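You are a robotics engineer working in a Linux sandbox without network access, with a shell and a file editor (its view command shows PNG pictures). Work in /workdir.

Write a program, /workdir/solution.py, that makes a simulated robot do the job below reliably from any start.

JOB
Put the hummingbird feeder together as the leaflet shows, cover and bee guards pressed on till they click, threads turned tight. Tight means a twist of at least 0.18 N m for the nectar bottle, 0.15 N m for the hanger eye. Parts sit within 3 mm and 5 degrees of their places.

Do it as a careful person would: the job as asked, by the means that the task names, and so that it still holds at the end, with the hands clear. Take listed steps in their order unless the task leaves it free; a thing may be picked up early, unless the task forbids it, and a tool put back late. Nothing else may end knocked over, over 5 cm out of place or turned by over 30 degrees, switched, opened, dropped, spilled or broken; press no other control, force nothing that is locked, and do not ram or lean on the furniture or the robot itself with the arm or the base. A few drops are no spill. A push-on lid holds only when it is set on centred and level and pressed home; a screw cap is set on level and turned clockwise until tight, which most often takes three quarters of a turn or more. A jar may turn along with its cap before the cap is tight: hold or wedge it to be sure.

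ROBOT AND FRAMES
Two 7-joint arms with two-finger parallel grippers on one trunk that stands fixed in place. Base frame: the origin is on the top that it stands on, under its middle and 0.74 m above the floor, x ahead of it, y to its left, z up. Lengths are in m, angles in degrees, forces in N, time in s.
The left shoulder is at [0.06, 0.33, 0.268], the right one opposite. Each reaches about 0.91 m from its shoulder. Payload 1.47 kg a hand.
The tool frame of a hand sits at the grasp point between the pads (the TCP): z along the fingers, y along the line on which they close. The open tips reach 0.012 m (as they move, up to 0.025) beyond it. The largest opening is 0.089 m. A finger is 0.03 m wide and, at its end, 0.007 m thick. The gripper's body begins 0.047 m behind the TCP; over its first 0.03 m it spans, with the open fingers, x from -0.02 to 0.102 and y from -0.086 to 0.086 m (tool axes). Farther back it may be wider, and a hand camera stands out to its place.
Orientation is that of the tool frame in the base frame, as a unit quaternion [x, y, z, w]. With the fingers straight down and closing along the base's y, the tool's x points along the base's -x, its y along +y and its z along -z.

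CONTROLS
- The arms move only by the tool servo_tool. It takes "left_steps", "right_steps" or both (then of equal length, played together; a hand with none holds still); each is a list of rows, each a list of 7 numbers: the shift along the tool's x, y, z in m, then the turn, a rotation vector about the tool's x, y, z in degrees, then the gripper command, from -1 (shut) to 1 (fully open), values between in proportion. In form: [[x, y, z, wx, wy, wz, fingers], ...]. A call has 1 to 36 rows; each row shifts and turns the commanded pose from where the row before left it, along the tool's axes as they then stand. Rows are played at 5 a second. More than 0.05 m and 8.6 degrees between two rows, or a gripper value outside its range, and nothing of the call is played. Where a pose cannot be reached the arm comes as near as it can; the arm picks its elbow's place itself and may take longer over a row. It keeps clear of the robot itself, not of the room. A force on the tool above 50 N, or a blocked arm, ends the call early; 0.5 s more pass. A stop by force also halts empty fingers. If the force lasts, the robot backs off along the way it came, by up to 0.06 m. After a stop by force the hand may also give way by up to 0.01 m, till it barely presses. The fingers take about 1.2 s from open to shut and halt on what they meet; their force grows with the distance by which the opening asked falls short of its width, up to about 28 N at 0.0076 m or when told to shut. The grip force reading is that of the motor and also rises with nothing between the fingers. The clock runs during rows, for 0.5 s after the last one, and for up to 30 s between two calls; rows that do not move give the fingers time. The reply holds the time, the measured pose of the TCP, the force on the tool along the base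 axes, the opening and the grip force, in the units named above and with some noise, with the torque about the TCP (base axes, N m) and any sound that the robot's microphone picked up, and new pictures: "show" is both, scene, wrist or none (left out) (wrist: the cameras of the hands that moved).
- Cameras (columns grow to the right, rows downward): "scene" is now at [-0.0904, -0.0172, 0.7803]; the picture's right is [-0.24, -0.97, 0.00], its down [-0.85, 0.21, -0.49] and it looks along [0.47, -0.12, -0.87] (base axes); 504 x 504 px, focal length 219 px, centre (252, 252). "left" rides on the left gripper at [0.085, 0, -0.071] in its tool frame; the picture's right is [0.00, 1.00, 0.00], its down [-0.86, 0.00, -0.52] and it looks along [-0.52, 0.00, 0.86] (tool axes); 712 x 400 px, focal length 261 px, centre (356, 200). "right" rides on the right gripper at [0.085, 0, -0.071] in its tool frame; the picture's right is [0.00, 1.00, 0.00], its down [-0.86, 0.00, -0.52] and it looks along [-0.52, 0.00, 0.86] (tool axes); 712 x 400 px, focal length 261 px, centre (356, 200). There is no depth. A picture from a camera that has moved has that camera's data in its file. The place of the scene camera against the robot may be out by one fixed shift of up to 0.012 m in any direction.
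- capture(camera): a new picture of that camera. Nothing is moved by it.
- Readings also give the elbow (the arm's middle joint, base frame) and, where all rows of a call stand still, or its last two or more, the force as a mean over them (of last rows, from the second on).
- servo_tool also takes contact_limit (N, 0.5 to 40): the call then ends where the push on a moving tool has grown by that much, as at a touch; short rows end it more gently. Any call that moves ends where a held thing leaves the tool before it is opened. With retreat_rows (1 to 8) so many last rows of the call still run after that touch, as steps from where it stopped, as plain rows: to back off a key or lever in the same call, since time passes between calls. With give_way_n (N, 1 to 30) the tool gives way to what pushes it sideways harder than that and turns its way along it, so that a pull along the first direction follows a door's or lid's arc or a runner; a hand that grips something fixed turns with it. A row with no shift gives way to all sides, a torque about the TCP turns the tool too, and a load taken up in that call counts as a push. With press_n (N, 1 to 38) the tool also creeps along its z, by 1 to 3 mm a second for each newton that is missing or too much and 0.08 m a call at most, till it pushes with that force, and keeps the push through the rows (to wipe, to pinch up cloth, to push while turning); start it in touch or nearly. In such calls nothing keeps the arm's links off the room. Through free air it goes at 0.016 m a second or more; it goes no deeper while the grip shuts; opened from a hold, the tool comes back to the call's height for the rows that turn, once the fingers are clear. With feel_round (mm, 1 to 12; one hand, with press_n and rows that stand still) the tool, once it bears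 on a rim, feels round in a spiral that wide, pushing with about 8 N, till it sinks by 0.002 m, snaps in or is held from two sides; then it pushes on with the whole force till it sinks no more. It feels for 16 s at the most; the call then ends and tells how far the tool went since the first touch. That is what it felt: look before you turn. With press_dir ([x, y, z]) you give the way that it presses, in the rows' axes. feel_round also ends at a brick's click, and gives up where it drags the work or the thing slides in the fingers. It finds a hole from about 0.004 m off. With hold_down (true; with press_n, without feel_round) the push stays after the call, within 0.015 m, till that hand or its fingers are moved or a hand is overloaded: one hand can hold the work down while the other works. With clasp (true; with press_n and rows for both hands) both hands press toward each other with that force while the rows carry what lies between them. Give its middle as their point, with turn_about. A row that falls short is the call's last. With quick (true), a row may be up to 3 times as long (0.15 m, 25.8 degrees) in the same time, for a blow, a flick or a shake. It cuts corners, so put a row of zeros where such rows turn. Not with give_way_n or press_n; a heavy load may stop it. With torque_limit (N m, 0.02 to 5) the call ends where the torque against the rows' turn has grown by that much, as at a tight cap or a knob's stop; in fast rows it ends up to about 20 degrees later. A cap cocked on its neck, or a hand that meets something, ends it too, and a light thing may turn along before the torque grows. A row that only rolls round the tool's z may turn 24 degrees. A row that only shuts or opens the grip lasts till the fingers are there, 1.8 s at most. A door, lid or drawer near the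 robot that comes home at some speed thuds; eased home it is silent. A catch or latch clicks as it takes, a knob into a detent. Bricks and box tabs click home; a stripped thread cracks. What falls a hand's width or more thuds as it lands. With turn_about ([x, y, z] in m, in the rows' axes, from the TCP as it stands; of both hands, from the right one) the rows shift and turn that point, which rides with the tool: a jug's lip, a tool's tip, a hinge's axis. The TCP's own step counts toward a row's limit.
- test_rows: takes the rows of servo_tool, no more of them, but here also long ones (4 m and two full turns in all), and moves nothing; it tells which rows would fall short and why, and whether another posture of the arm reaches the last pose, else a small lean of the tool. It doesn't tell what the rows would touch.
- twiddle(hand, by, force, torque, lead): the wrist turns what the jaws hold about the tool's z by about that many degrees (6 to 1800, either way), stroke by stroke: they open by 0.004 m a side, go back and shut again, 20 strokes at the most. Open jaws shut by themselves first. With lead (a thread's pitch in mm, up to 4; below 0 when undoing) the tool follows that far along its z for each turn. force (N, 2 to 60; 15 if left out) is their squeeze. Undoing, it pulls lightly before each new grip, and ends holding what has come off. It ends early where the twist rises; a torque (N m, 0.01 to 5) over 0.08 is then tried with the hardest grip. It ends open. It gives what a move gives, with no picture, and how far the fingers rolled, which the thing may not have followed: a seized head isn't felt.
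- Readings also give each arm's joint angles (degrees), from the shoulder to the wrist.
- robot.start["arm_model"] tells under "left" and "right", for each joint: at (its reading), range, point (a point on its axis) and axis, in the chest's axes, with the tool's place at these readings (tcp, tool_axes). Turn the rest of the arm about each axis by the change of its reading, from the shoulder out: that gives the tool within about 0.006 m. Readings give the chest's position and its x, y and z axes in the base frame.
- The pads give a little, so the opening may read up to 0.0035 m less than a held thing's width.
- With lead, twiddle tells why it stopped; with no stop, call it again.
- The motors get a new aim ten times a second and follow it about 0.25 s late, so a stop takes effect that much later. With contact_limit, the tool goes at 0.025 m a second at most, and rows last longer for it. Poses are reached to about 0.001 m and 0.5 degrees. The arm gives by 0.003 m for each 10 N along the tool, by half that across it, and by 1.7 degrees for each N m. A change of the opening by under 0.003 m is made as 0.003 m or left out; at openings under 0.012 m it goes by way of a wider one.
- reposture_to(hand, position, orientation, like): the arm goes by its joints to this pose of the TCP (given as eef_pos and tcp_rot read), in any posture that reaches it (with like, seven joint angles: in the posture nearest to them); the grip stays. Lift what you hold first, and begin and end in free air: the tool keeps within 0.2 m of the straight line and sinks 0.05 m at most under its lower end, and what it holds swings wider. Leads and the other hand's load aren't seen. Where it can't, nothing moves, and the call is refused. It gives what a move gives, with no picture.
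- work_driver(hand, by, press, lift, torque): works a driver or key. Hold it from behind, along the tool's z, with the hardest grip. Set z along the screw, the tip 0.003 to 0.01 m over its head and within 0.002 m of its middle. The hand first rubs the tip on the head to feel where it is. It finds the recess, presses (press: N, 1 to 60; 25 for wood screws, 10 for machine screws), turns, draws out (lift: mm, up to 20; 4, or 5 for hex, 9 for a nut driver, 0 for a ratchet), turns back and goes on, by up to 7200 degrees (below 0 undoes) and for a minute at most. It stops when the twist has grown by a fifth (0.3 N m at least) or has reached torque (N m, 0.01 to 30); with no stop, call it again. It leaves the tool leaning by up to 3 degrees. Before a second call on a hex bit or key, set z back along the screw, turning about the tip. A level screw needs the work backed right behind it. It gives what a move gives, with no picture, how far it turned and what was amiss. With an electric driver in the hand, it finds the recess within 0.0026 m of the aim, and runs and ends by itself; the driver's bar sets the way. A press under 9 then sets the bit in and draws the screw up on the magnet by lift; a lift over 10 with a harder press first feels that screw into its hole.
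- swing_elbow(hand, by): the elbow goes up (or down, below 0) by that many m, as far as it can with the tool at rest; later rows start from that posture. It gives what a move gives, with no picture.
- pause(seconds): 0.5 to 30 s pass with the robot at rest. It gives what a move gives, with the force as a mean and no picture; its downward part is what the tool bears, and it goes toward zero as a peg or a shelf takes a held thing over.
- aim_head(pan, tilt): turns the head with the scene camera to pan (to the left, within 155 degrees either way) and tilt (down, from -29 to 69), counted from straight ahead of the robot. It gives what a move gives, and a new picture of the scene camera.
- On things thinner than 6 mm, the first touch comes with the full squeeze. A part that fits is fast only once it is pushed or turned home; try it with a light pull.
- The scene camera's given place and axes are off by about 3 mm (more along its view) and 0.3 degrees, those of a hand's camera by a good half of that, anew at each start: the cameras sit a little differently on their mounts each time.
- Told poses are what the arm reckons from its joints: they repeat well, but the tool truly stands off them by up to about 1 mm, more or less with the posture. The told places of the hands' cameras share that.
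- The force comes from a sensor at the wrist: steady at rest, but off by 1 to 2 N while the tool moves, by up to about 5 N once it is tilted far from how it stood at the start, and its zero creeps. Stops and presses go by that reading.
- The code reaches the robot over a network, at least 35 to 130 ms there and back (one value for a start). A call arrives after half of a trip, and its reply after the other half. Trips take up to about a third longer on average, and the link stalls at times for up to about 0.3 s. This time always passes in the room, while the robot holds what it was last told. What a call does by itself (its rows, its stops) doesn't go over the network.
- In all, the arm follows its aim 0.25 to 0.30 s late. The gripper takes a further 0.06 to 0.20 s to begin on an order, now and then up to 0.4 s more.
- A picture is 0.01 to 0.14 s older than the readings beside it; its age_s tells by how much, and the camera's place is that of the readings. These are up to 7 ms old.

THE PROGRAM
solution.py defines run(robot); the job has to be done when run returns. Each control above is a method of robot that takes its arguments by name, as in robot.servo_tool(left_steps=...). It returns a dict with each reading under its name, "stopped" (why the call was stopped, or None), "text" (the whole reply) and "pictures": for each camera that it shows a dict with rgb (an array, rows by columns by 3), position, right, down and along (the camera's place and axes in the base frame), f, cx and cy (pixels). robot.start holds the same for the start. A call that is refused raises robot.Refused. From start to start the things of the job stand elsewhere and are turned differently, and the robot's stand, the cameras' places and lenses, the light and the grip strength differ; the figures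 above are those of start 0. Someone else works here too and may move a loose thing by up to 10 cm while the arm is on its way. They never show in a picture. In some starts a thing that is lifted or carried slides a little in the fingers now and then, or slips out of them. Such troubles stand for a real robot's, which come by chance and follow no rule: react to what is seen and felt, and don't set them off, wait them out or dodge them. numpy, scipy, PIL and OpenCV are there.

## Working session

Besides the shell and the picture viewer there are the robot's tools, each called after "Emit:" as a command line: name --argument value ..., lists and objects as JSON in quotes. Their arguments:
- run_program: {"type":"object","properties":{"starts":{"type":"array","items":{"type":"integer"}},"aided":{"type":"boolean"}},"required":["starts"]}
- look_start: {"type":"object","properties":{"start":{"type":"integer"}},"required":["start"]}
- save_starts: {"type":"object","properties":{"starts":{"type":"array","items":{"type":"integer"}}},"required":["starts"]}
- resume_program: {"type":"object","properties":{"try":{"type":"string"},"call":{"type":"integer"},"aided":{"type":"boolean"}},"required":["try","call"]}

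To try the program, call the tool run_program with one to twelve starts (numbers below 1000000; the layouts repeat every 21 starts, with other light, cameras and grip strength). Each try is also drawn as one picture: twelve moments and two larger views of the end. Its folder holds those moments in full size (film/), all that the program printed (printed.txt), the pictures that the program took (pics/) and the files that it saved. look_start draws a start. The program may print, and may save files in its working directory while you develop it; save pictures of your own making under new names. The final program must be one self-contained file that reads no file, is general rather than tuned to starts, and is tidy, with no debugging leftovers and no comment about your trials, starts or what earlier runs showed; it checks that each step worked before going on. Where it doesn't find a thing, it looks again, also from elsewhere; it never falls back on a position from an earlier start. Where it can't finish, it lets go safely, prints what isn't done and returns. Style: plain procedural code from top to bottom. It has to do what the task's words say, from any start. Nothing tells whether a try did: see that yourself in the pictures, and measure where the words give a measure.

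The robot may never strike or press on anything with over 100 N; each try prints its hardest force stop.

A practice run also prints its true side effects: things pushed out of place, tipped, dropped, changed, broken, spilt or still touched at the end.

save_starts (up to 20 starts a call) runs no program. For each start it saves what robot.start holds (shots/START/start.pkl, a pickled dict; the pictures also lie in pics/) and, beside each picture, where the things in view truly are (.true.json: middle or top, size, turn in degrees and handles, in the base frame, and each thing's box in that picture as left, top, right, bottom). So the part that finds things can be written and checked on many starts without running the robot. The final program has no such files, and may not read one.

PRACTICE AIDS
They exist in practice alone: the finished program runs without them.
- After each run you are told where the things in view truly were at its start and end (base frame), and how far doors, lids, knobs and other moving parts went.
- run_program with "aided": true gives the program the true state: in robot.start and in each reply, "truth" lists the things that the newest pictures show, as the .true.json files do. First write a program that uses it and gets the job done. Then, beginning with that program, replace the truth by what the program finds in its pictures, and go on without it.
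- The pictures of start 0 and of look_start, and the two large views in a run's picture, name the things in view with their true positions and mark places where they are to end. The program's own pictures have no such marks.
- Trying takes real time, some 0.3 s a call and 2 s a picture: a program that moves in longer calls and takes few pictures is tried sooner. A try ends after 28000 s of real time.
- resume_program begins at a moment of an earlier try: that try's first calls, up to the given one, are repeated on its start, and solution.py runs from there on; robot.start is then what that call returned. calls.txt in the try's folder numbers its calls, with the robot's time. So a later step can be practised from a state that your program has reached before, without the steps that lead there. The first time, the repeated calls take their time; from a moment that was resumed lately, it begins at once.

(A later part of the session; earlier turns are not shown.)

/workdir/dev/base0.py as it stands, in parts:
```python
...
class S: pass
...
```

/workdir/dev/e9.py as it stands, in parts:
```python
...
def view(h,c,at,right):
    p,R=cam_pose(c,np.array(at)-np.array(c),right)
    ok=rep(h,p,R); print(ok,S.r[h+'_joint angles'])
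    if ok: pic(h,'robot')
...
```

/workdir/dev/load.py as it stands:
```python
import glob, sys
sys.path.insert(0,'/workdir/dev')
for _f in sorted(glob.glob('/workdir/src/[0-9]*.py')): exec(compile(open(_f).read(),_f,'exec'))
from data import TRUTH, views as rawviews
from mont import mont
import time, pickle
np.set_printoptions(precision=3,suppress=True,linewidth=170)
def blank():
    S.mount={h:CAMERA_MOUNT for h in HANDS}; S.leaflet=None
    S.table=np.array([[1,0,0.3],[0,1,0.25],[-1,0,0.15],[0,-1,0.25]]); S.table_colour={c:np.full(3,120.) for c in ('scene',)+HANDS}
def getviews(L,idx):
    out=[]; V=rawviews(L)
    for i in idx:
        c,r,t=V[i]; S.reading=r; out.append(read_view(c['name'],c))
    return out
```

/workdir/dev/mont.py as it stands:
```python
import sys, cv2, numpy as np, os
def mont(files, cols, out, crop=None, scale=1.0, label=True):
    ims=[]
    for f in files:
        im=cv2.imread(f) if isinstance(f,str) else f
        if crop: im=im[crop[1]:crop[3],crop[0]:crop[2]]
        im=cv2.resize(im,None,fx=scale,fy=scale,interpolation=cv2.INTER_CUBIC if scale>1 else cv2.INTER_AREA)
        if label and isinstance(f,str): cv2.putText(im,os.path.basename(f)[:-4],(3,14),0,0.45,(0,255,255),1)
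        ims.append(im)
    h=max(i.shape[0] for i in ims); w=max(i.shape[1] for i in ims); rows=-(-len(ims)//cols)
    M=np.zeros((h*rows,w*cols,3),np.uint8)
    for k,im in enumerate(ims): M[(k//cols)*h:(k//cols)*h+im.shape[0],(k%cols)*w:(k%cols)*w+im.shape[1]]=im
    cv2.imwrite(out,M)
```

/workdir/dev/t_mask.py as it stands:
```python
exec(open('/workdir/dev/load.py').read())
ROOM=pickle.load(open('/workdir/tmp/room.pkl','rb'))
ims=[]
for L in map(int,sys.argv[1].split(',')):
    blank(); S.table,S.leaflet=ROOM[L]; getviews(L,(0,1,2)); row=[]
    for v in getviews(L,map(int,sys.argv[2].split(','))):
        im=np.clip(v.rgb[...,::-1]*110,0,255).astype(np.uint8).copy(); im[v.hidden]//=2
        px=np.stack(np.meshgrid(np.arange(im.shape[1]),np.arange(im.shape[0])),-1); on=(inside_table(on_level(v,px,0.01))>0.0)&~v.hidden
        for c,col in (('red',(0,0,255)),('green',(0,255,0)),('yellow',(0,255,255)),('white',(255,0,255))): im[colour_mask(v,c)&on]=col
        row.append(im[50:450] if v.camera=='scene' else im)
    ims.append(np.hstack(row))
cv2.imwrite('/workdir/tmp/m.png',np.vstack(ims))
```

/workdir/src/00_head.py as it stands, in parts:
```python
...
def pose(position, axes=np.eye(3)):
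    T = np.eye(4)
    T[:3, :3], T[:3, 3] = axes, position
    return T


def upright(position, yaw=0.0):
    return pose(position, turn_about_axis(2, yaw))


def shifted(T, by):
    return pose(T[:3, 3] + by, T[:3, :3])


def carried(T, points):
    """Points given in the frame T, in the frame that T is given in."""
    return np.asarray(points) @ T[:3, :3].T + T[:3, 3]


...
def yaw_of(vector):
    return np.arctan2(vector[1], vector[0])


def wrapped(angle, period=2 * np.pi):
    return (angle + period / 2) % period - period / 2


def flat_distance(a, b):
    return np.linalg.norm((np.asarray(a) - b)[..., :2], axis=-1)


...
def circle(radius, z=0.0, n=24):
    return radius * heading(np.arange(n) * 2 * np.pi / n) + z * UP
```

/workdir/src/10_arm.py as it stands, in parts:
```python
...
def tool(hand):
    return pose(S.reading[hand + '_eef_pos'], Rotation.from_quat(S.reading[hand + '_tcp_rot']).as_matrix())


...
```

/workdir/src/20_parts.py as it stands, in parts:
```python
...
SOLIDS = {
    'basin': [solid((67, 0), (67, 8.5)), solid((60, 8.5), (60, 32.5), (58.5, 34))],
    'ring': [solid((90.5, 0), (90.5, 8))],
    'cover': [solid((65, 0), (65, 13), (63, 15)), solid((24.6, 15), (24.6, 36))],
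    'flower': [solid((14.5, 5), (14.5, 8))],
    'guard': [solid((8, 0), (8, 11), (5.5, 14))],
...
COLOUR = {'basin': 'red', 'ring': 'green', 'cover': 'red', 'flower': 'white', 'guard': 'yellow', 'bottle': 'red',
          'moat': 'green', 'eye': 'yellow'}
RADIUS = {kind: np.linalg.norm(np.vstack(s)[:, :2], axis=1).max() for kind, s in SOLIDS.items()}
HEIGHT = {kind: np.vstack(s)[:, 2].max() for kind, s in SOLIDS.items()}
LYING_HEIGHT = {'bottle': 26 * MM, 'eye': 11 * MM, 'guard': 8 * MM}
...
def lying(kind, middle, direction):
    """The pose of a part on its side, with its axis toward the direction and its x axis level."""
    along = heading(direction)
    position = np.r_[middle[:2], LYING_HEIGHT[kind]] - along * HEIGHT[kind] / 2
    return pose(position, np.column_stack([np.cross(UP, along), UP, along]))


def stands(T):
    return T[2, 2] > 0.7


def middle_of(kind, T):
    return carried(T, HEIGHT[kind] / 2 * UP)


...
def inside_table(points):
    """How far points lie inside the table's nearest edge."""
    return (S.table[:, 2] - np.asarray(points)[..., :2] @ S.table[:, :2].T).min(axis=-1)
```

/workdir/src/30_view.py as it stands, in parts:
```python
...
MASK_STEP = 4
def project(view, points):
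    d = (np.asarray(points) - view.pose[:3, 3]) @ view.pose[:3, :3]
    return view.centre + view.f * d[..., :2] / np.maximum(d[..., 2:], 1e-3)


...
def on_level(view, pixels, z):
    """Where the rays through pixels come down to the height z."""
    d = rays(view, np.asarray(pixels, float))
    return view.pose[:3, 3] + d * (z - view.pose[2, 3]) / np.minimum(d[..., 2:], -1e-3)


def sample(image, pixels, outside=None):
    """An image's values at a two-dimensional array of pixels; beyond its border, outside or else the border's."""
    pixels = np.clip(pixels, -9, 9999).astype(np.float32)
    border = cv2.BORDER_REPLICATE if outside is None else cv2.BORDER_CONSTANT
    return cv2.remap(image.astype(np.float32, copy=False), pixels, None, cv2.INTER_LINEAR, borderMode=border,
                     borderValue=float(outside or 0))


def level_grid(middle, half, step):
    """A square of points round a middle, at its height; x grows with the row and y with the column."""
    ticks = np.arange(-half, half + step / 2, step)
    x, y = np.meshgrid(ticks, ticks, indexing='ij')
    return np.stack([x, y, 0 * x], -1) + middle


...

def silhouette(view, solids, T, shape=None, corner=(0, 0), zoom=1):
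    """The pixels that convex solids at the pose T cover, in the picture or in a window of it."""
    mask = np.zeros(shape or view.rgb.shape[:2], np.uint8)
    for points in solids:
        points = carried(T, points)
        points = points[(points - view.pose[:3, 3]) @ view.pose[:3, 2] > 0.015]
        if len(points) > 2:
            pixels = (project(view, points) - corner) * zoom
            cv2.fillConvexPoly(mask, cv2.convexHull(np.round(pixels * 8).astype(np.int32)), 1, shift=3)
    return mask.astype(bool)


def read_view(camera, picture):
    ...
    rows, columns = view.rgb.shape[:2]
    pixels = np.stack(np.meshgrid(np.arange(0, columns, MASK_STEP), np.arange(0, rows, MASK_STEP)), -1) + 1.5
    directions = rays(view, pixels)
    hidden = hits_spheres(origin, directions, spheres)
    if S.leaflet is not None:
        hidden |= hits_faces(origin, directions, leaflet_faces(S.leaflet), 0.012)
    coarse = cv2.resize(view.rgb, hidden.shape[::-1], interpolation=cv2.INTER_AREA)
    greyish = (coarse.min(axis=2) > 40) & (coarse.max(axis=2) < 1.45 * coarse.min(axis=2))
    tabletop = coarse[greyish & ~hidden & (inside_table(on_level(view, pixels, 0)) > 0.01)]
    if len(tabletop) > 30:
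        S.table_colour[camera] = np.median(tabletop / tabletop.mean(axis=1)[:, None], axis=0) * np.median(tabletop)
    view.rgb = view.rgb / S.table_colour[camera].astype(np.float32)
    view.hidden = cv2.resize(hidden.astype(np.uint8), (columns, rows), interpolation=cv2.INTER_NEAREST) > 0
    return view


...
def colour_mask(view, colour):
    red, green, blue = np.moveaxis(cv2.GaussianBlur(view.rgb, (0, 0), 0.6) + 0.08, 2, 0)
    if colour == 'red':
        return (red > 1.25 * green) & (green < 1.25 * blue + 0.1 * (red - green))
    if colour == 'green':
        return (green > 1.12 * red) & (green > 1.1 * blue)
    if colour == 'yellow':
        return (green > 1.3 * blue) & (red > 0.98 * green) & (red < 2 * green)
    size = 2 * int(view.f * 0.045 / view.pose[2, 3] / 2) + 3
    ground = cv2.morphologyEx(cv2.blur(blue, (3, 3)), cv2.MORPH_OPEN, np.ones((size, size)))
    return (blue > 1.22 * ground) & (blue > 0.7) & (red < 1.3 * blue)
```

View /workdir/tmp/m.png

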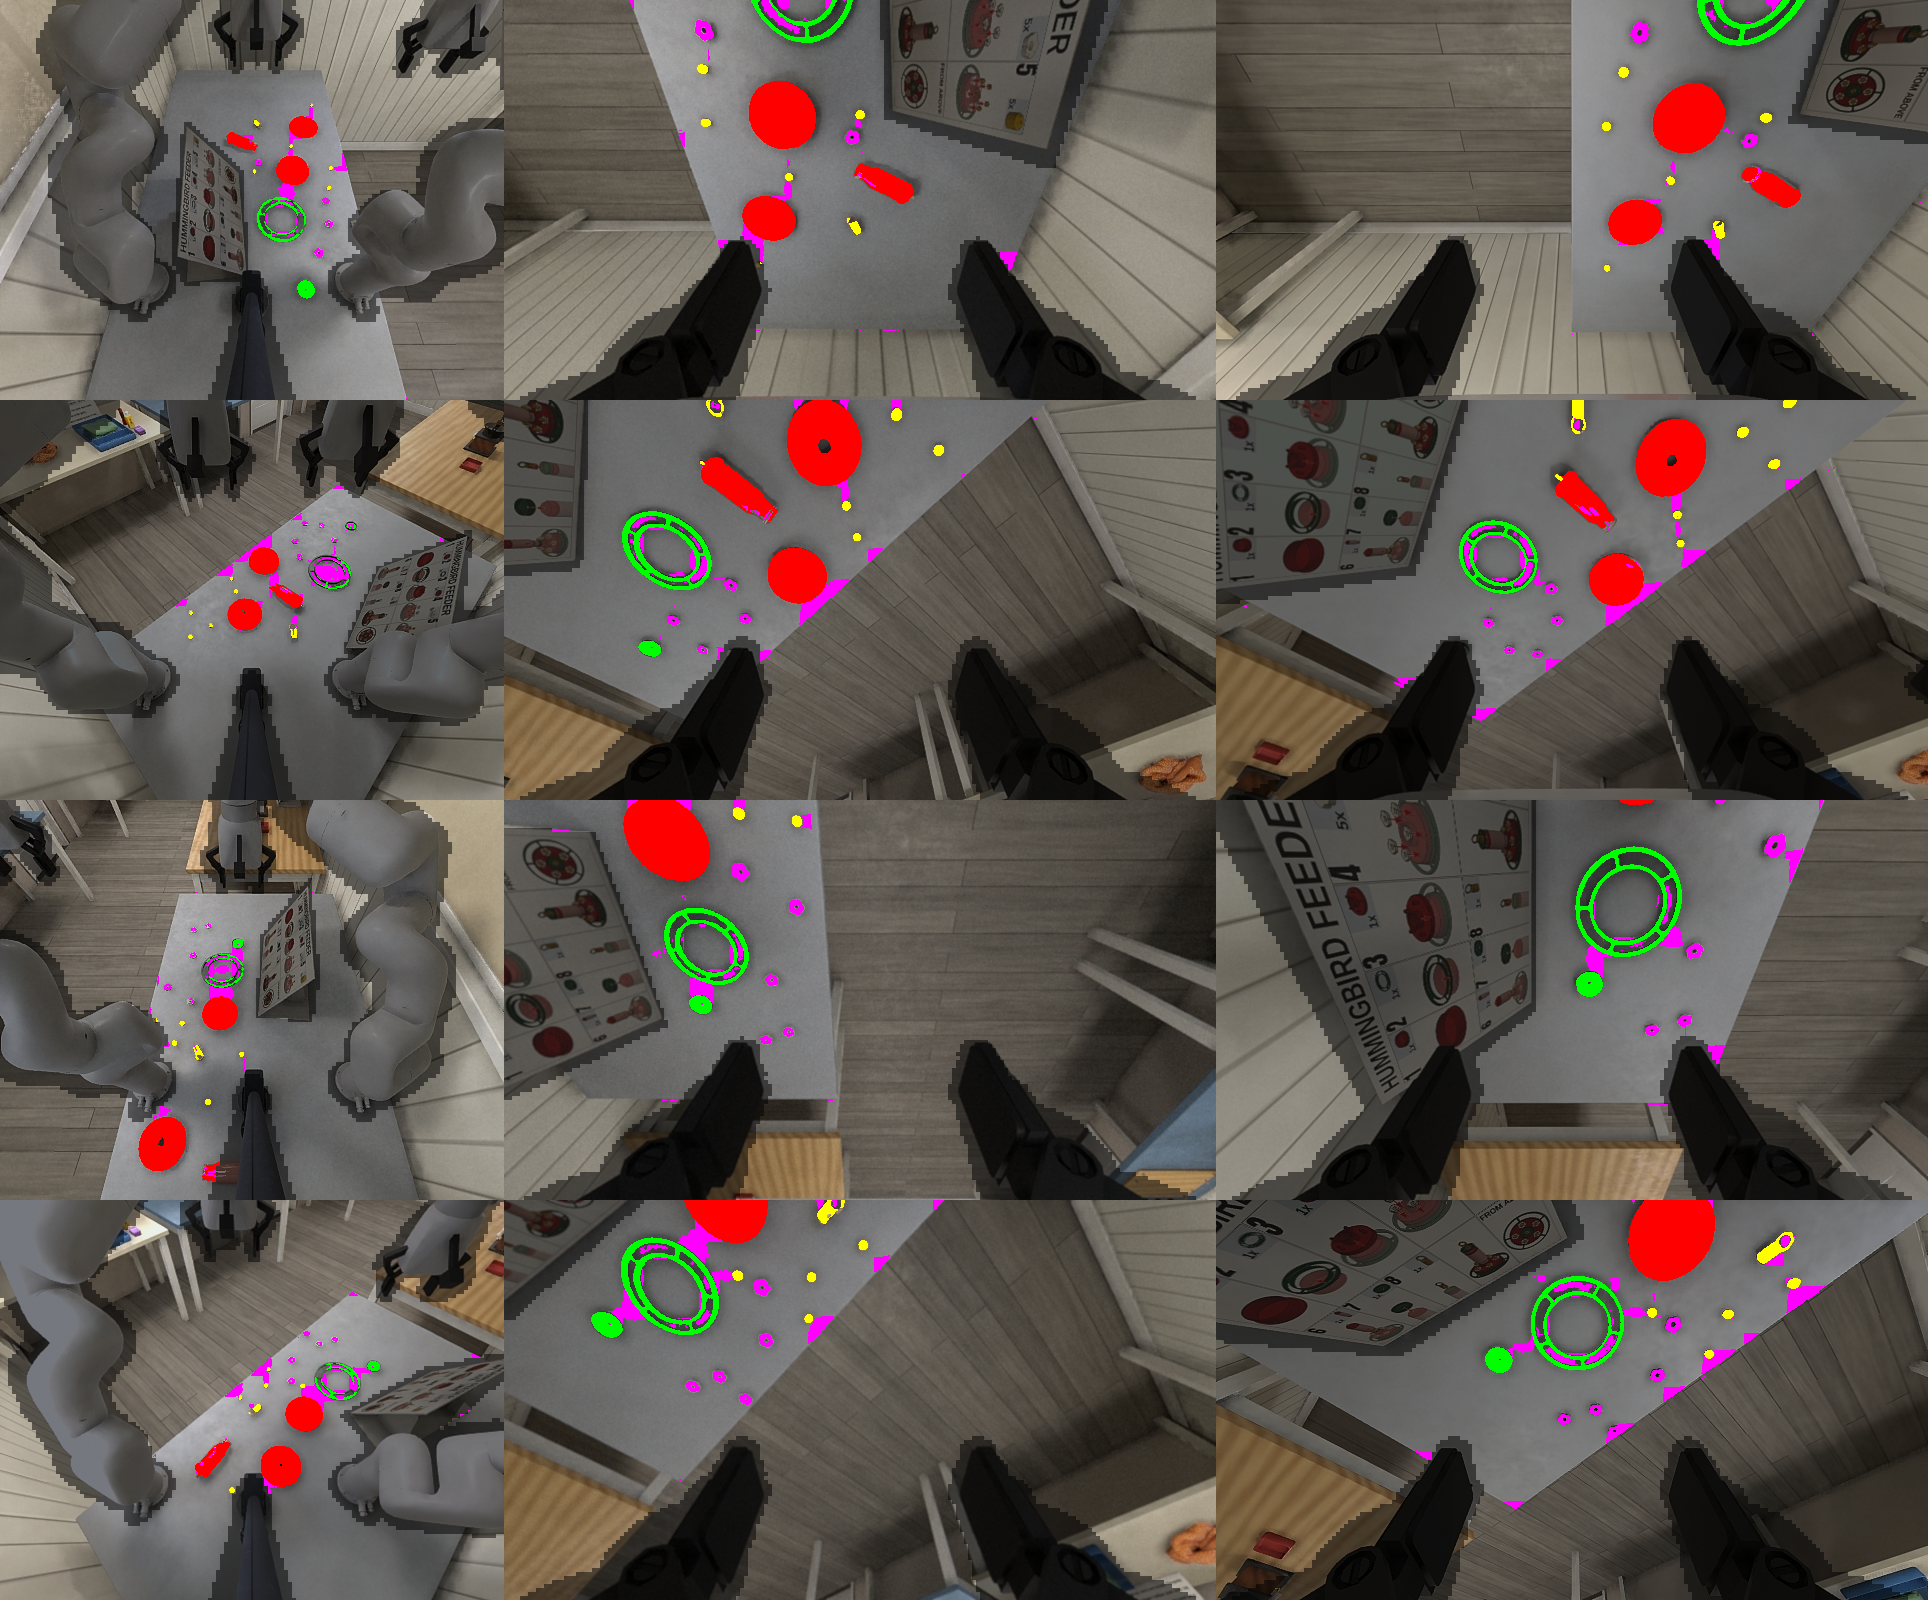

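```bash
cd /workdir; python - <<'E'
s=open('src/30_view.py').read()
i=s.index("    size = 2 * int(view.f")
s=s[:i]+'''    plain = (view.tabletop & (np.abs(red - green) + np.abs(green - blue) < 0.1 * green)).astype(np.float32)
    size = (int(view.f * 0.07 / view.pose[2, 3]) | 1,) * 2
    ground = cv2.blur(blue * plain, size) / (cv2.blur(plain, size) + 1e-4)
    return (blue > 1.17 * ground) & (blue > 0.8) & (red < 1.2 * blue) & (ground > 0)


'''
s=s.replace('''    tabletop = coarse[greyish & ~hidden & (inside_table(on_level(view, pixels, 0)) > 0.01)]
    if len(tabletop) > 30:
        S.table_colour[camera] = np.median(tabletop / tabletop.mean(axis=1)[:, None], axis=0) * np.median(tabletop)
    view.rgb = view.rgb / S.table_colour[camera].astype(np.float32)
    view.hidden = cv2.resize(hidden.astype(np.uint8), (columns, rows), interpolation=cv2.INTER_NEAREST) > 0
''','''    tabletop = ~hidden & (inside_table(on_level(view, pixels, 0.01)) > 0.003)
    greys = coarse[greyish & tabletop]
    if len(greys) > 30:
        S.table_colour[camera] = np.median(greys / greys.mean(axis=1)[:, None], axis=0) * np.median(greys)
    view.rgb = view.rgb / S.table_colour[camera].astype(np.float32)
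    view.hidden, view.tabletop = (mask.repeat(MASK_STEP, 0).repeat(MASK_STEP, 1) for mask in (hidden, tabletop))
''')
s=s.replace('''def silhouette(view, solids, T, shape=None, corner=(0, 0), zoom=1):''','''def silhouette(view, solids, T, shape=None, corner=(0, 0)):''').replace("pixels = (project(view, points) - corner) * zoom","pixels = np.clip(project(view, points) - corner, -9999, 9999)")
open('src/30_view.py','w').write(s)
E
cat > src/40_find.py <<'E'
# ---------------------------------------------------------------- noticing the parts on the table

def loose_count(kind):
    """How many parts of this kind should be lying about."""
    used = sum(k == kind for k, _ in S.mounted) + (S.held is not None and S.held.kind == kind)
    return (5 if kind in ('flower', 'guard') else 1) - used


def solids_of(kind, colour=None):
    """A part's solids; the basin's include what has been put on it, or the pieces of one colour."""
    more = S.mounted if kind == 'basin' else []
    return SOLIDS[kind] + [carried(T, s) for k, T in more if colour in (None, COLOUR[k]) for s in SOLIDS[k]]


def coloured_area(view, kind, T, shape=None, corner=(0, 0)):
    area = silhouette(view, solids_of(kind, COLOUR[kind]), T, shape, corner)
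    return area & ~silhouette(view, RING_HOLE, T, shape, corner) if kind == 'ring' else area


def grown(mask, pixels):
    return cv2.dilate(mask.astype(np.uint8), np.ones((2 * int(pixels) + 1,) * 2)) > 0


def cut_out(mask, corner, shape):
    """A window of a mask that may reach over its border."""
    shift = np.array([[1., 0, -corner[0]], [0, 1, -corner[1]]])
    return cv2.warpAffine(mask.astype(np.uint8), shift, shape[::-1], flags=cv2.INTER_NEAREST) > 0


def mean_pixel(mask):
    return np.argwhere(mask).mean(axis=0)[::-1]


def slide_onto(view, kind, T, blob, seen, corner, rounds):
    """Slides a part over the table onto a blob; gives their overlap, the share of the part in sight, and its pose."""
    height, aim = middle_of(kind, T)[2], mean_pixel(blob) + corner
    for left in range(rounds, -1, -1):
        area = coloured_area(view, kind, T, blob.shape, corner)
        shown = area & seen
        if not blob.sum() / 4 < shown.sum() < 8 * blob.sum():
            return 0, 0, T
        if left:
            T = shifted(T, on_level(view, aim, height) - on_level(view, mean_pixel(shown) + corner, height))
    return (shown & blob).sum() / (shown | blob).sum(), shown.sum() / area.sum(), T


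def has_socket(view, T):
    """Whether a red disc is dark or grey in the middle, as the cover is and the basin is not."""
    middle = sample(view.rgb[..., 0], project(view, carried(T, level_grid(0.028 * UP, 0.011, 0.002))))
    round_it = sample(view.rgb[..., 0], project(view, carried(T, circle(0.045, 0.015)[None])))
    return np.percentile(middle, 20) < 0.7 * np.median(round_it)


def explain(view, kinds, blob, seen, corner):
    """The part that looks most like a blob, or None."""
    fits, pixel = [], mean_pixel(blob) + corner
    for kind in kinds:
        T = upright(on_level(view, pixel, HEIGHT[kind] / 2) * [1, 1, 0])
        fit = slide_onto(view, kind, T, blob, seen, corner, 4)
        if kind in ('basin', 'cover') and 'cover' in kinds and has_socket(view, fit[2]) != (kind == 'cover'):
            continue
        fits.append((fit, kind))
        if kind in ('bottle', 'eye'):
            middle, direction = on_level(view, pixel, LYING_HEIGHT[kind]), 0
            for turns in (np.arange(0, 360, 30), np.array([-10, 0, 10, 170, 180, 190]), np.arange(-6, 7, 3)):
                tries = [slide_onto(view, kind, lying(kind, middle, direction + turn * DEG), blob, seen, corner, 2)
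                         for turn in turns]
                fit = max(tries, key=lambda tried: tried[0])
                middle, direction = middle_of(kind, fit[2]), yaw_of(fit[2][:3, 2])
            fits.append((fit, kind))
    if fits:
        (overlap, share, T), kind = max(fits, key=lambda fit: fit[0][0])
        if overlap > 0.4 and share > 0.45 and inside_table(T[:3, 3]) > 0:
            sharpness = view.f / np.linalg.norm(T[:3, 3] - view.pose[:3, 3])
            return SimpleNamespace(kind=kind, pose=T, trust=(overlap * share) ** 2 * sharpness, misses=0)


def parts_in(view, colour, mask, seen):
    """The parts of one colour that a picture shows."""
    kinds = [kind for kind in SOLIDS if COLOUR[kind] == colour and loose_count(kind) > 0]
    gap = {'red': 0.004, 'green': 0.012, 'yellow': 0.002, 'white': 0.003}[colour]
    size = 2 * int(0.7 + gap * view.f / (view.pose[2, 3] + 0.1)) + 1
    joined = cv2.morphologyEx(mask.astype(np.uint8), cv2.MORPH_CLOSE, np.ones((size, size)))
    count, labels, boxes, middles = cv2.connectedComponentsWithStats(joined)
    found = []
    for label in range(1, count * bool(kinds)):
        x, y, width, height, area = boxes[label]
        distance = np.linalg.norm(on_level(view, middles[label], 0) - view.pose[:3, 3])
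        if area < max(3, (0.5 * min(RADIUS[kind] for kind in kinds) * view.f / distance) ** 2):
            continue
        margin = max(width, height) + 3
        corner, shape = np.array([x, y]) - margin, (height + 2 * margin, width + 2 * margin)
        blob, in_sight = cut_out(labels == label, corner, shape), cut_out(seen, corner, shape)
        if colour != 'green' or area < (0.05 * view.f / distance) ** 2 * 0.5:
            blob = ndimage.binary_fill_holes(blob)
        if (blob & in_sight).any():
            found.append(explain(view, kinds, blob & in_sight, in_sight, corner))
    return [thing for thing in found if thing]


def notice(view):
    """Brings the list of things up to date with a picture."""
    seen = ~view.hidden
    if S.held is not None:
        seen &= ~grown(silhouette(view, SOLIDS[S.held.kind], tool(S.held.hand) @ S.held.pose), view.f / 40)
    for colour in ('red', 'green', 'yellow', 'white'):
        mask = colour_mask(view, colour) & seen
        mask &= grown(view.tabletop, 0.2 * view.f if colour == 'red' else 0)
        for thing in [thing for thing in S.things if COLOUR[thing.kind] == colour]:
            area = coloured_area(view, thing.kind, thing.pose)
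            whole = np.abs(project(view, thing.pose[:3, 3]) / view.centre - 1).max() < 0.9 and seen[area].all()
            if whole and area.sum() > 25 and not (mask & area).sum() > 0.04 * area.sum():
                S.things.remove(thing)
        for new in parts_in(view, colour, mask, seen):
            enter(new)
        for thing in [thing for thing in S.things if COLOUR[thing.kind] == colour != 'white']:
            if thing.kind != 'ring':
                seen &= ~grown(silhouette(view, solids_of(thing.kind), thing.pose), 1 + view.f / 150)


def enter(new):
    """Adds a sighting to the list, unless the same place has been seen better."""
    def overlaps(old):
        reach = max(0.025, 0.8 * max(RADIUS[old.kind], RADIUS[new.kind]))
        apart = flat_distance(middle_of(old.kind, old.pose), middle_of(new.kind, new.pose))
        return COLOUR[old.kind] == COLOUR[new.kind] and apart < (0.03 if old.kind != new.kind == 'moat' else reach)

    same = [old for old in S.things if overlaps(old)]
    if all(new.trust > old.trust for old in same):
        new.misses = max([old.misses for old in same], default=0)
        S.things = [old for old in S.things if not overlaps(old)] + [new]


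E
sed -i 's/^STUD = /RING_HOLE = [solid((61, 6))]\nSTUD = /' src/20_parts.py
python - <<'E'
s=open('/workdir/dev/load.py').read()
s=s.replace("S.leaflet=None\n","S.leaflet=None; S.things=[]; S.mounted=[]; S.held=None\n")
open('/workdir/dev/load.py','w').write(s)
E
cat > dev/t_find.py <<'E'
exec(open('/workdir/dev/load.py').read())
ROOM=pickle.load(open('/workdir/tmp/room.pkl','rb'))
idx=list(map(int,sys.argv[1].split(',')))
for L in range(21):
    blank(); S.table,S.leaflet=ROOM[L]
    t=[t for t in TRUTH[L] if t['kind']=='leaflet']
    if t: S.leaflet=upright(np.r_[t[0]['p'][:2],0],t[0]['yaw']*DEG)
    getviews(L,(0,1,2)); t0=time.time()
    for v in getviews(L,idx): notice(v)
    dt=time.time()-t0; s=''; used=set(); E=[]
    for t in TRUTH[L]:
        if t['kind']=='leaflet': continue
        c=[(flat_distance(middle_of(a.kind,a.pose),t['p']),i) for i,a in enumerate(S.things) if a.kind==t['kind']]
        if not c or min(c)[0]>0.03: s+=' MISS %s%s'%(t['kind'],t['p'][:2].round(2))
        else:
            a=S.things[min(c)[1]]; used.add(min(c)[1]); E.append(min(c)[0])
            if a.kind in('eye','bottle'):
                e=np.degrees(wrapped(yaw_of(a.pose[:3,2])-(t['yaw']-90)*DEG))
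                if stands(a.pose) or abs(e)>20: s+=' %s %s'%(a.kind,'STANDS' if stands(a.pose) else round(e))
    for i,a in enumerate(S.things):
        if i not in used: s+=' GHOST %s%s t%d'%(a.kind,a.pose[:2,3].round(2),a.trust)
    print(L,'%.1fs err %.0f %.0f'%(dt,np.median(E)*1000,max(E)*1000),s)
E
python dev/t_find.py 0,1,2,3,4,5,6,7,8
```

```text
0 1.1s err 2 15  bottle -91 MISS flower[ 0.26 -0.38]
1 0.9s err 3 7  bottle -92
2 1.0s err 2 14  bottle -90 MISS eye[0.19 0.38] GHOST moat[0.58 0.08] t38 GHOST guard[-0.    0.23] t167
3 0.9s err 2 12  bottle -92
4 1.0s err 2 13  bottle -179
5 1.3s err 4 14  bottle -89 GHOST moat[ 0.55 -0.4 ] t37 GHOST guard[ 0.33 -0.19] t30Traceback (most recent call last):
  File "/workdir/dev/t_find.py", line 9, in <module>
    for v in getviews(L,idx): notice(v)
                              ~~~~~~^^^
  File "/workdir/src/40_find.py", line 113, in notice
    S.things.remove(thing)
    ~~~~~~~~~~~~~~~^^^^^^^
ValueError: The truth value of an array with more than one element is ambiguous. Use a.any() or a.all()
```

```bash
cd /workdir; python - <<'E'
s=open('src/40_find.py').read()
s=s.replace("S.things.remove(thing)","forget(thing)")
s=s.replace('''def enter(new):''','''def forget(thing):
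    S.things = [other for other in S.things if other is not thing]


def enter(new):''')
open('src/40_find.py','w').write(s)
s=open('dev/t_find.py').read()
s=s.replace("(t['yaw']-90)*DEG","(t['yaw']-(90 if a.kind=='eye' else 180))*DEG")
open('dev/t_find.py','w').write(s)
E
python dev/t_find.py 0,1,2,3,4,5,6,7,8; python dev/t_find.py 0,3,4,5
```

```text
0 1.2s err 2 15  MISS flower[ 0.26 -0.38]
1 1.0s err 3 7 
2 1.0s err 2 14  MISS eye[0.19 0.38] GHOST moat[0.58 0.08] t38 GHOST guard[-0.    0.23] t167
3 1.0s err 2 12 
4 1.0s err 2 13  bottle -89
5 1.3s err 4 14  GHOST moat[ 0.55 -0.4 ] t37 GHOST guard[ 0.33 -0.19] t30
6 1.1s err 3 11 
7 1.0s err 4 17  eye STANDS
8 1.0s err 2 13  eye 176 MISS guard[0.26 0.36]
9 1.0s err 6 11  MISS flower[0.25 0.35] GHOST guard[0.19 0.31] t45 GHOST flower[ 1.12 -0.43] t28
10 0.9s err 3 9  eye STANDS
11 1.0s err 2 9  eye 177
12 1.0s err 3 9  MISS ring[ 0.24 -0.04] MISS guard[0.08 0.43]
13 1.1s err 3 11  eye STANDS GHOST guard[0.01 0.17] t247
14 1.1s err 2 9  GHOST moat[ 0.49 -0.32] t42 GHOST bottle[ 0.28 -0.09] t213 GHOST flower[ 0.73 -0.15] t17
15 1.1s err 4 8 
16 0.8s err 4 10  MISS ring[ 0.11 -0.5 ] eye STANDS
17 1.1s err 3 6  GHOST moat[ 0.6  -0.36] t43 GHOST moat[ 0.5  -0.29] t39
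18 1.2s err 4 15 
19 1.2s err 5 22  GHOST bottle[ 0.3  -0.01] t106
20 1.2s err 2 9 
0 0.3s err 2 15  MISS guard[ 0.93 -0.3 ] MISS eye[ 0.78 -0.03] MISS flower[ 0.26 -0.38]
1 0.5s err 6 9 
2 0.4s err 5 14  MISS ring[0.64 0.12] MISS flower[0.8  0.06] MISS eye[0.19 0.38] GHOST moat[0.58 0.08] t38 GHOST guard[-0.    0.23] t167
3 0.3s err 12 18  MISS basin[ 0.21 -0.46] MISS guard[ 0.35 -0.51] eye -168 MISS guard[ 0.41 -0.5 ]
4 0.5s err 11 18  MISS flower[ 0.73 -0.42] bottle -89
5 0.4s err 10 18  MISS ring[ 0.51 -0.34] MISS flower[ 0.8  -0.26] MISS flower[ 0.79 -0.34] MISS flower[ 0.69 -0.39] MISS flower[ 0.68 -0.2 ] MISS moat[ 0.78 -0.49] GHOST moat[ 0.55 -0.4 ] t37
6 0.5s err 8 13  MISS ring[ 0.5  -0.32]
7 0.4s err 7 17  MISS moat[ 0.59 -0.45] eye STANDS
8 0.4s err 5 13  MISS ring[0.65 0.11] MISS guard[0.26 0.36]
9 0.4s err 10 14  MISS flower[0.76 0.06] MISS flower[0.25 0.35] GHOST guard[0.19 0.31] t45
10 0.4s err 7 20  MISS guard[0.28 0.37] eye STANDS
11 0.2s err 7 8  MISS cover[ 0.7  -0.04] MISS guard[ 0.71 -0.24] MISS guard[ 0.55 -0.36] MISS guard[ 0.75 -0.14] MISS bottle[ 0.87 -0.06] MISS eye[ 0.62 -0.29] GHOST guard[ 0.62 -0.29] t114
12 0.3s err 6 9  MISS ring[ 0.24 -0.04] MISS guard[0.08 0.43] MISS guard[0.15 0.56] MISS guard[0.37 0.45] MISS bottle[0.28 0.52] eye STANDS
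13 0.4s err 10 15  MISS ring[ 0.52 -0.23] MISS flower[ 0.7  -0.34] MISS flower[ 0.73 -0.24] eye -179 GHOST guard[0.01 0.17] t247
14 0.4s err 8 11  MISS ring[ 0.57 -0.3 ] MISS eye[0.49 0.06] GHOST moat[ 0.49 -0.32] t42 GHOST guard[0.49 0.07] t126
15 0.5s err 3 12  eye STANDS
16 0.5s err 9 10  MISS ring[ 0.11 -0.5 ] MISS flower[ 0.27 -0.66] MISS flower[ 0.33 -0.48] MISS moat[ 0.27 -0.36] eye STANDS
17 0.5s err 5 9  MISS ring[ 0.58 -0.3 ] MISS flower[ 0.81 -0.27] GHOST moat[ 0.6  -0.36] t43
18 0.5s err 10 15  MISS ring[ 0.5  -0.27] MISS flower[ 0.66 -0.32] MISS flower[ 0.68 -0.24] MISS moat[ 0.77 -0.26] GHOST moat[ 0.43 -0.26] t34
19 0.5s err 11 15  MISS ring[ 0.49 -0.28] MISS flower[ 0.74 -0.27] MISS flower[ 0.72 -0.35] MISS flower[ 0.64 -0.2 ] GHOST moat[ 0.51 -0.34] t39
20 0.5s err 6 9  MISS flower[ 0.74 -0.35]
```

```bash
cd /workdir; python - <<'E'
s=open('src/40_find.py').read()
s=s.replace('''        reach = max(0.025, 0.8 * max(RADIUS[old.kind], RADIUS[new.kind]))
        apart = flat_distance(middle_of(old.kind, old.pose), middle_of(new.kind, new.pose))
        return COLOUR[old.kind] == COLOUR[new.kind] and apart < (0.03 if old.kind != new.kind == 'moat' else reach)
''','''        small, large = sorted([RADIUS[old.kind], RADIUS[new.kind]])
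        apart = flat_distance(middle_of(old.kind, old.pose), middle_of(new.kind, new.pose))
        return COLOUR[old.kind] == COLOUR[new.kind] and apart < max(0.025, large + small / 2)
''')
s=s.replace("overlap > 0.4 and share > 0.45","overlap > (0.3 if kind == 'ring' else 0.45) and share > 0.5").replace("(overlap * share) ** 2 * sharpness","overlap ** 2 * share ** 3 * sharpness")
s=s.replace("'green': 0.012","'green': 0.016")
open('src/40_find.py','w').write(s)
s=open('src/30_view.py').read()
s=s.replace("(green > 1.12 * red) & (green > 1.1 * blue)","(green > 1.07 * red) & (green > 1.05 * blue)")
open('src/30_view.py','w').write(s)
E
python dev/t_find.py 0,1,2,3,4,5,6,7,8;  python dev/t_find.py 0,3,4,5 | grep -c "MISS ring"; python dev/t_mask.py 4,12,14,16 5,7,8
```

```text
0 1.0s err 2 13  MISS flower[ 0.26 -0.38]
1 0.8s err 3 7 
2 0.9s err 3 14  MISS eye[0.19 0.38] GHOST guard[-0.    0.23] t167
3 0.9s err 2 12 
4 0.9s err 3 13  bottle -89
5 1.2s err 4 14 
6 1.0s err 3 11 
7 0.9s err 5 18  MISS moat[ 0.59 -0.45] eye STANDS
8 0.9s err 2 13  eye 176 MISS guard[0.26 0.36]
9 1.0s err 6 11  MISS flower[0.25 0.35] GHOST guard[0.19 0.31] t23
10 1.0s err 3 9  eye STANDS
11 1.1s err 2 9  eye 177
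12 1.1s err 3 9  MISS guard[0.08 0.43]
13 1.2s err 3 11  eye STANDS GHOST guard[0.01 0.17] t247
14 1.1s err 2 9  GHOST flower[ 0.73 -0.15] t14
15 1.2s err 4 8 
16 0.9s err 4 10  MISS ring[ 0.11 -0.5 ] eye STANDS
17 1.2s err 3 6 
18 1.3s err 4 10 
19 1.3s err 4 18  MISS moat[ 0.59 -0.39]
20 1.2s err 2 9 
1
```

View /workdir/tmp/m.png

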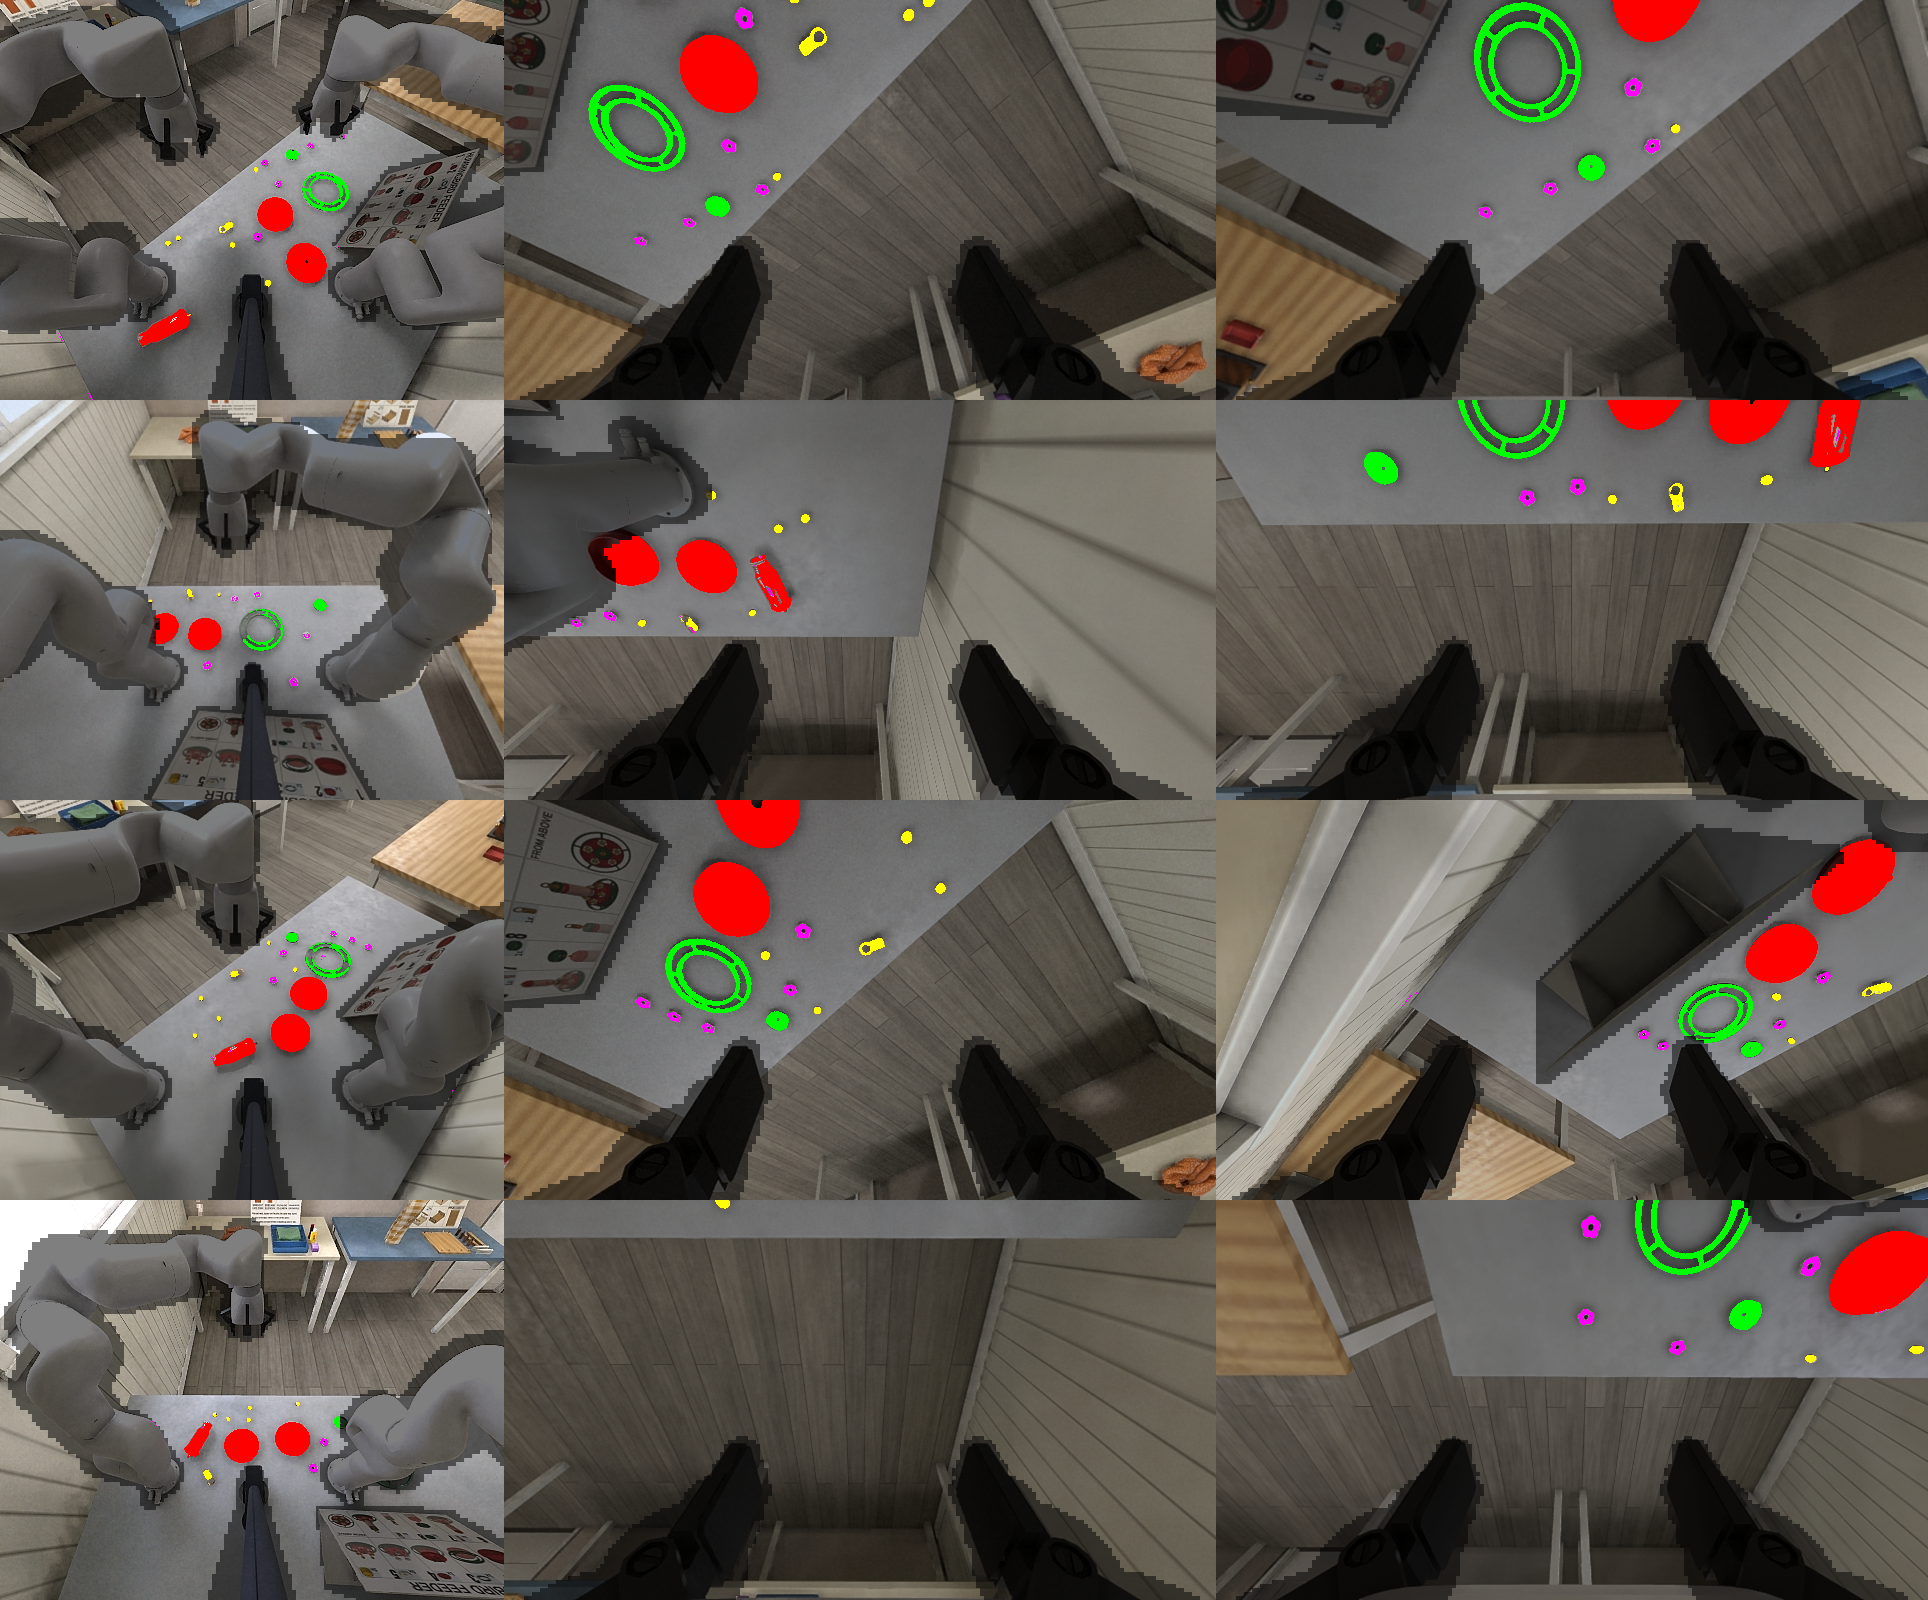

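```bash
cd /workdir; python - <<'E'
s=open('src/40_find.py').read()
s=s.replace('''def parts_in(view, colour, mask, seen):
    """The parts of one colour that a picture shows."""
    kinds = [kind for kind in SOLIDS if COLOUR[kind] == colour and loose_count(kind) > 0]
    gap = {'red': 0.004, 'green': 0.016, 'yellow': 0.002, 'white': 0.003}[colour]
    size = 2 * int(0.7 + gap * view.f / (view.pose[2, 3] + 0.1)) + 1
''','''def parts_in(view, kinds, mask, seen):
    """The parts of these kinds that the blobs of a mask can be taken for."""
    kinds = [kind for kind in kinds if loose_count(kind) > 0]
    size = 2 * int(0.7 + (0.016 if 'ring' in kinds else 0.003) * view.f / (view.pose[2, 3] + 0.1)) + 1
''')
s=s.replace('''        if colour != 'green' or area < (0.05 * view.f / distance) ** 2 * 0.5:
''','''        if 'ring' not in kinds:
''')
s=s.replace('''    for colour in ('red', 'green', 'yellow', 'white'):
''','''    for kinds in (('basin', 'cover', 'bottle'), ('ring',), ('moat',), ('guard', 'eye'), ('flower',)):
        colour = COLOUR[kinds[0]]
''').replace("for thing in [thing for thing in S.things if COLOUR[thing.kind] == colour]:","for thing in [thing for thing in S.things if thing.kind in kinds]:").replace("parts_in(view, colour, mask, seen):\n            enter","parts_in(view, kinds, mask, seen):\n            enter")
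s=s.replace('''        for thing in [thing for thing in S.things if COLOUR[thing.kind] == colour != 'white']:
            if thing.kind != 'ring':
                seen''','''        for thing in S.things:
            if thing.kind in kinds and thing.kind != 'ring':
                seen''')
open('src/40_find.py','w').write(s)
E
python dev/t_find.py 0,1,2,3,4,5,6,7,8 | grep -E "moat|ring"; ls runs; for d in runs/007* runs/008* runs/009* runs/01[0-3]*; do echo $d $(ls $d | grep pkl | tr '\n' ' '); done
```

```text
16 0.9s err 4 10  MISS ring[ 0.11 -0.5 ] eye STANDS
002_start1
004_start0
005_start14
006_start14
007_start14
008_start14
009_start14
010_start14
011_start14
012_start14
013_start14
014_start5
015_start42
015_start43
015_start44
015_start45
015_start46
015_start47
015_start48
015_start49
015_start50
015_start51
015_start52
016_start53
016_start54
016_start55
016_start56
016_start57
016_start58
016_start59
016_start60
016_start61
016_start62
runs/007_start14 p001_cal.pkl p002_ports.pkl p003_ports.pkl p004_ports.pkl p005_ports.pkl p006_fl.pkl p007_fl.pkl p008_fl.pkl p009_fl.pkl p010_fl.pkl p011_gu.pkl p012_gu.pkl p013_gu.pkl p014_gu.pkl p015_gu.pkl
runs/008_start14 p001_cal.pkl p002_ports.pkl p003_.pkl p004_fl.pkl p005_fl.pkl p006_fl.pkl p007_gu.pkl p008_gu.pkl p009_gu.pkl p010_gu.pkl p011_.pkl p012_fl.pkl p013_fl.pkl p014_fl.pkl p015_gu.pkl p016_gu.pkl p017_gu.pkl p018_gu.pkl
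runs/009_start14 p001_cal.pkl p002_bo.pkl p003_bo.pkl p004_bo.pkl p005_bo.pkl p006_bo.pkl p007_botop.pkl p008_botop.pkl p009_botop.pkl p010_bo.pkl p011_bo.pkl
runs/010_start14 p001_bo.pkl p002_bo.pkl
runs/011_start14 p001_cal.pkl p002_stud.pkl p003_stud.pkl p004_stud.pkl p005_stud.pkl p006_moat.pkl p007_moat.pkl p008_moat.pkl p009_moat.pkl p010_moat.pkl p011_eye.pkl p012_eye.pkl p013_eye.pkl p014_eye.pkl p015_eye.pkl p016_eye.pkl p017_eyetop.pkl p018_eyetop.pkl p019_eyetop.pkl p020_eye.pkl
runs/012_start14 p001_eye.pkl p002_eye.pkl p003_eye.pkl p004_eye.pkl p005_eye.pkl p006_eye.pkl p007_eye.pkl p008_eye.pkl
runs/013_start14 p001_eye.pkl p002_eye.pkl p003_eye.pkl p004_eye.pkl p005_eye.pkl p006_eye.pkl p007_eye.pkl p008_eye.pkl p009_eye.pkl p010_eye.pkl p011_eye.pkl p012_eye.pkl p013_eye.pkl p014_eye.pkl p015_eye.pkl p016_eye.pkl p017_eye.pkl p018_eye.pkl p019_eye.pkl p020_eye.pkl
```

```bash
cd /workdir; cat > dev/t_old.py <<'E'
import pickle,glob,numpy as np,cv2,sys
sys.path.insert(0,'dev'); from mont import mont
ims=[]
for n in sys.argv[1:]:
    r,k=n.split(':'); f=glob.glob(f'runs/{int(r):03d}_start14/p{int(k):03d}*.pkl')[0]; d=pickle.load(open(f,'rb'))
    im=np.array(d[0]['rgb'] if isinstance(d,tuple) else d['rgb'])[:,106:606,::-1].copy(); cv2.putText(im,n,(3,394),0,0.5,(0,255,255),1); ims.append(im)
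print(type(d),[type(x) for x in d])
mont(ims,4,'tmp/m.png')
E
python dev/t_old.py 8:2 8:4 8:5 8:6 8:7 8:9 8:10 9:7 11:2 11:4 11:9 11:17
```

```text
<class 'tuple'> [<class 'dict'>, <class 'dict'>, <class 'list'>]
```

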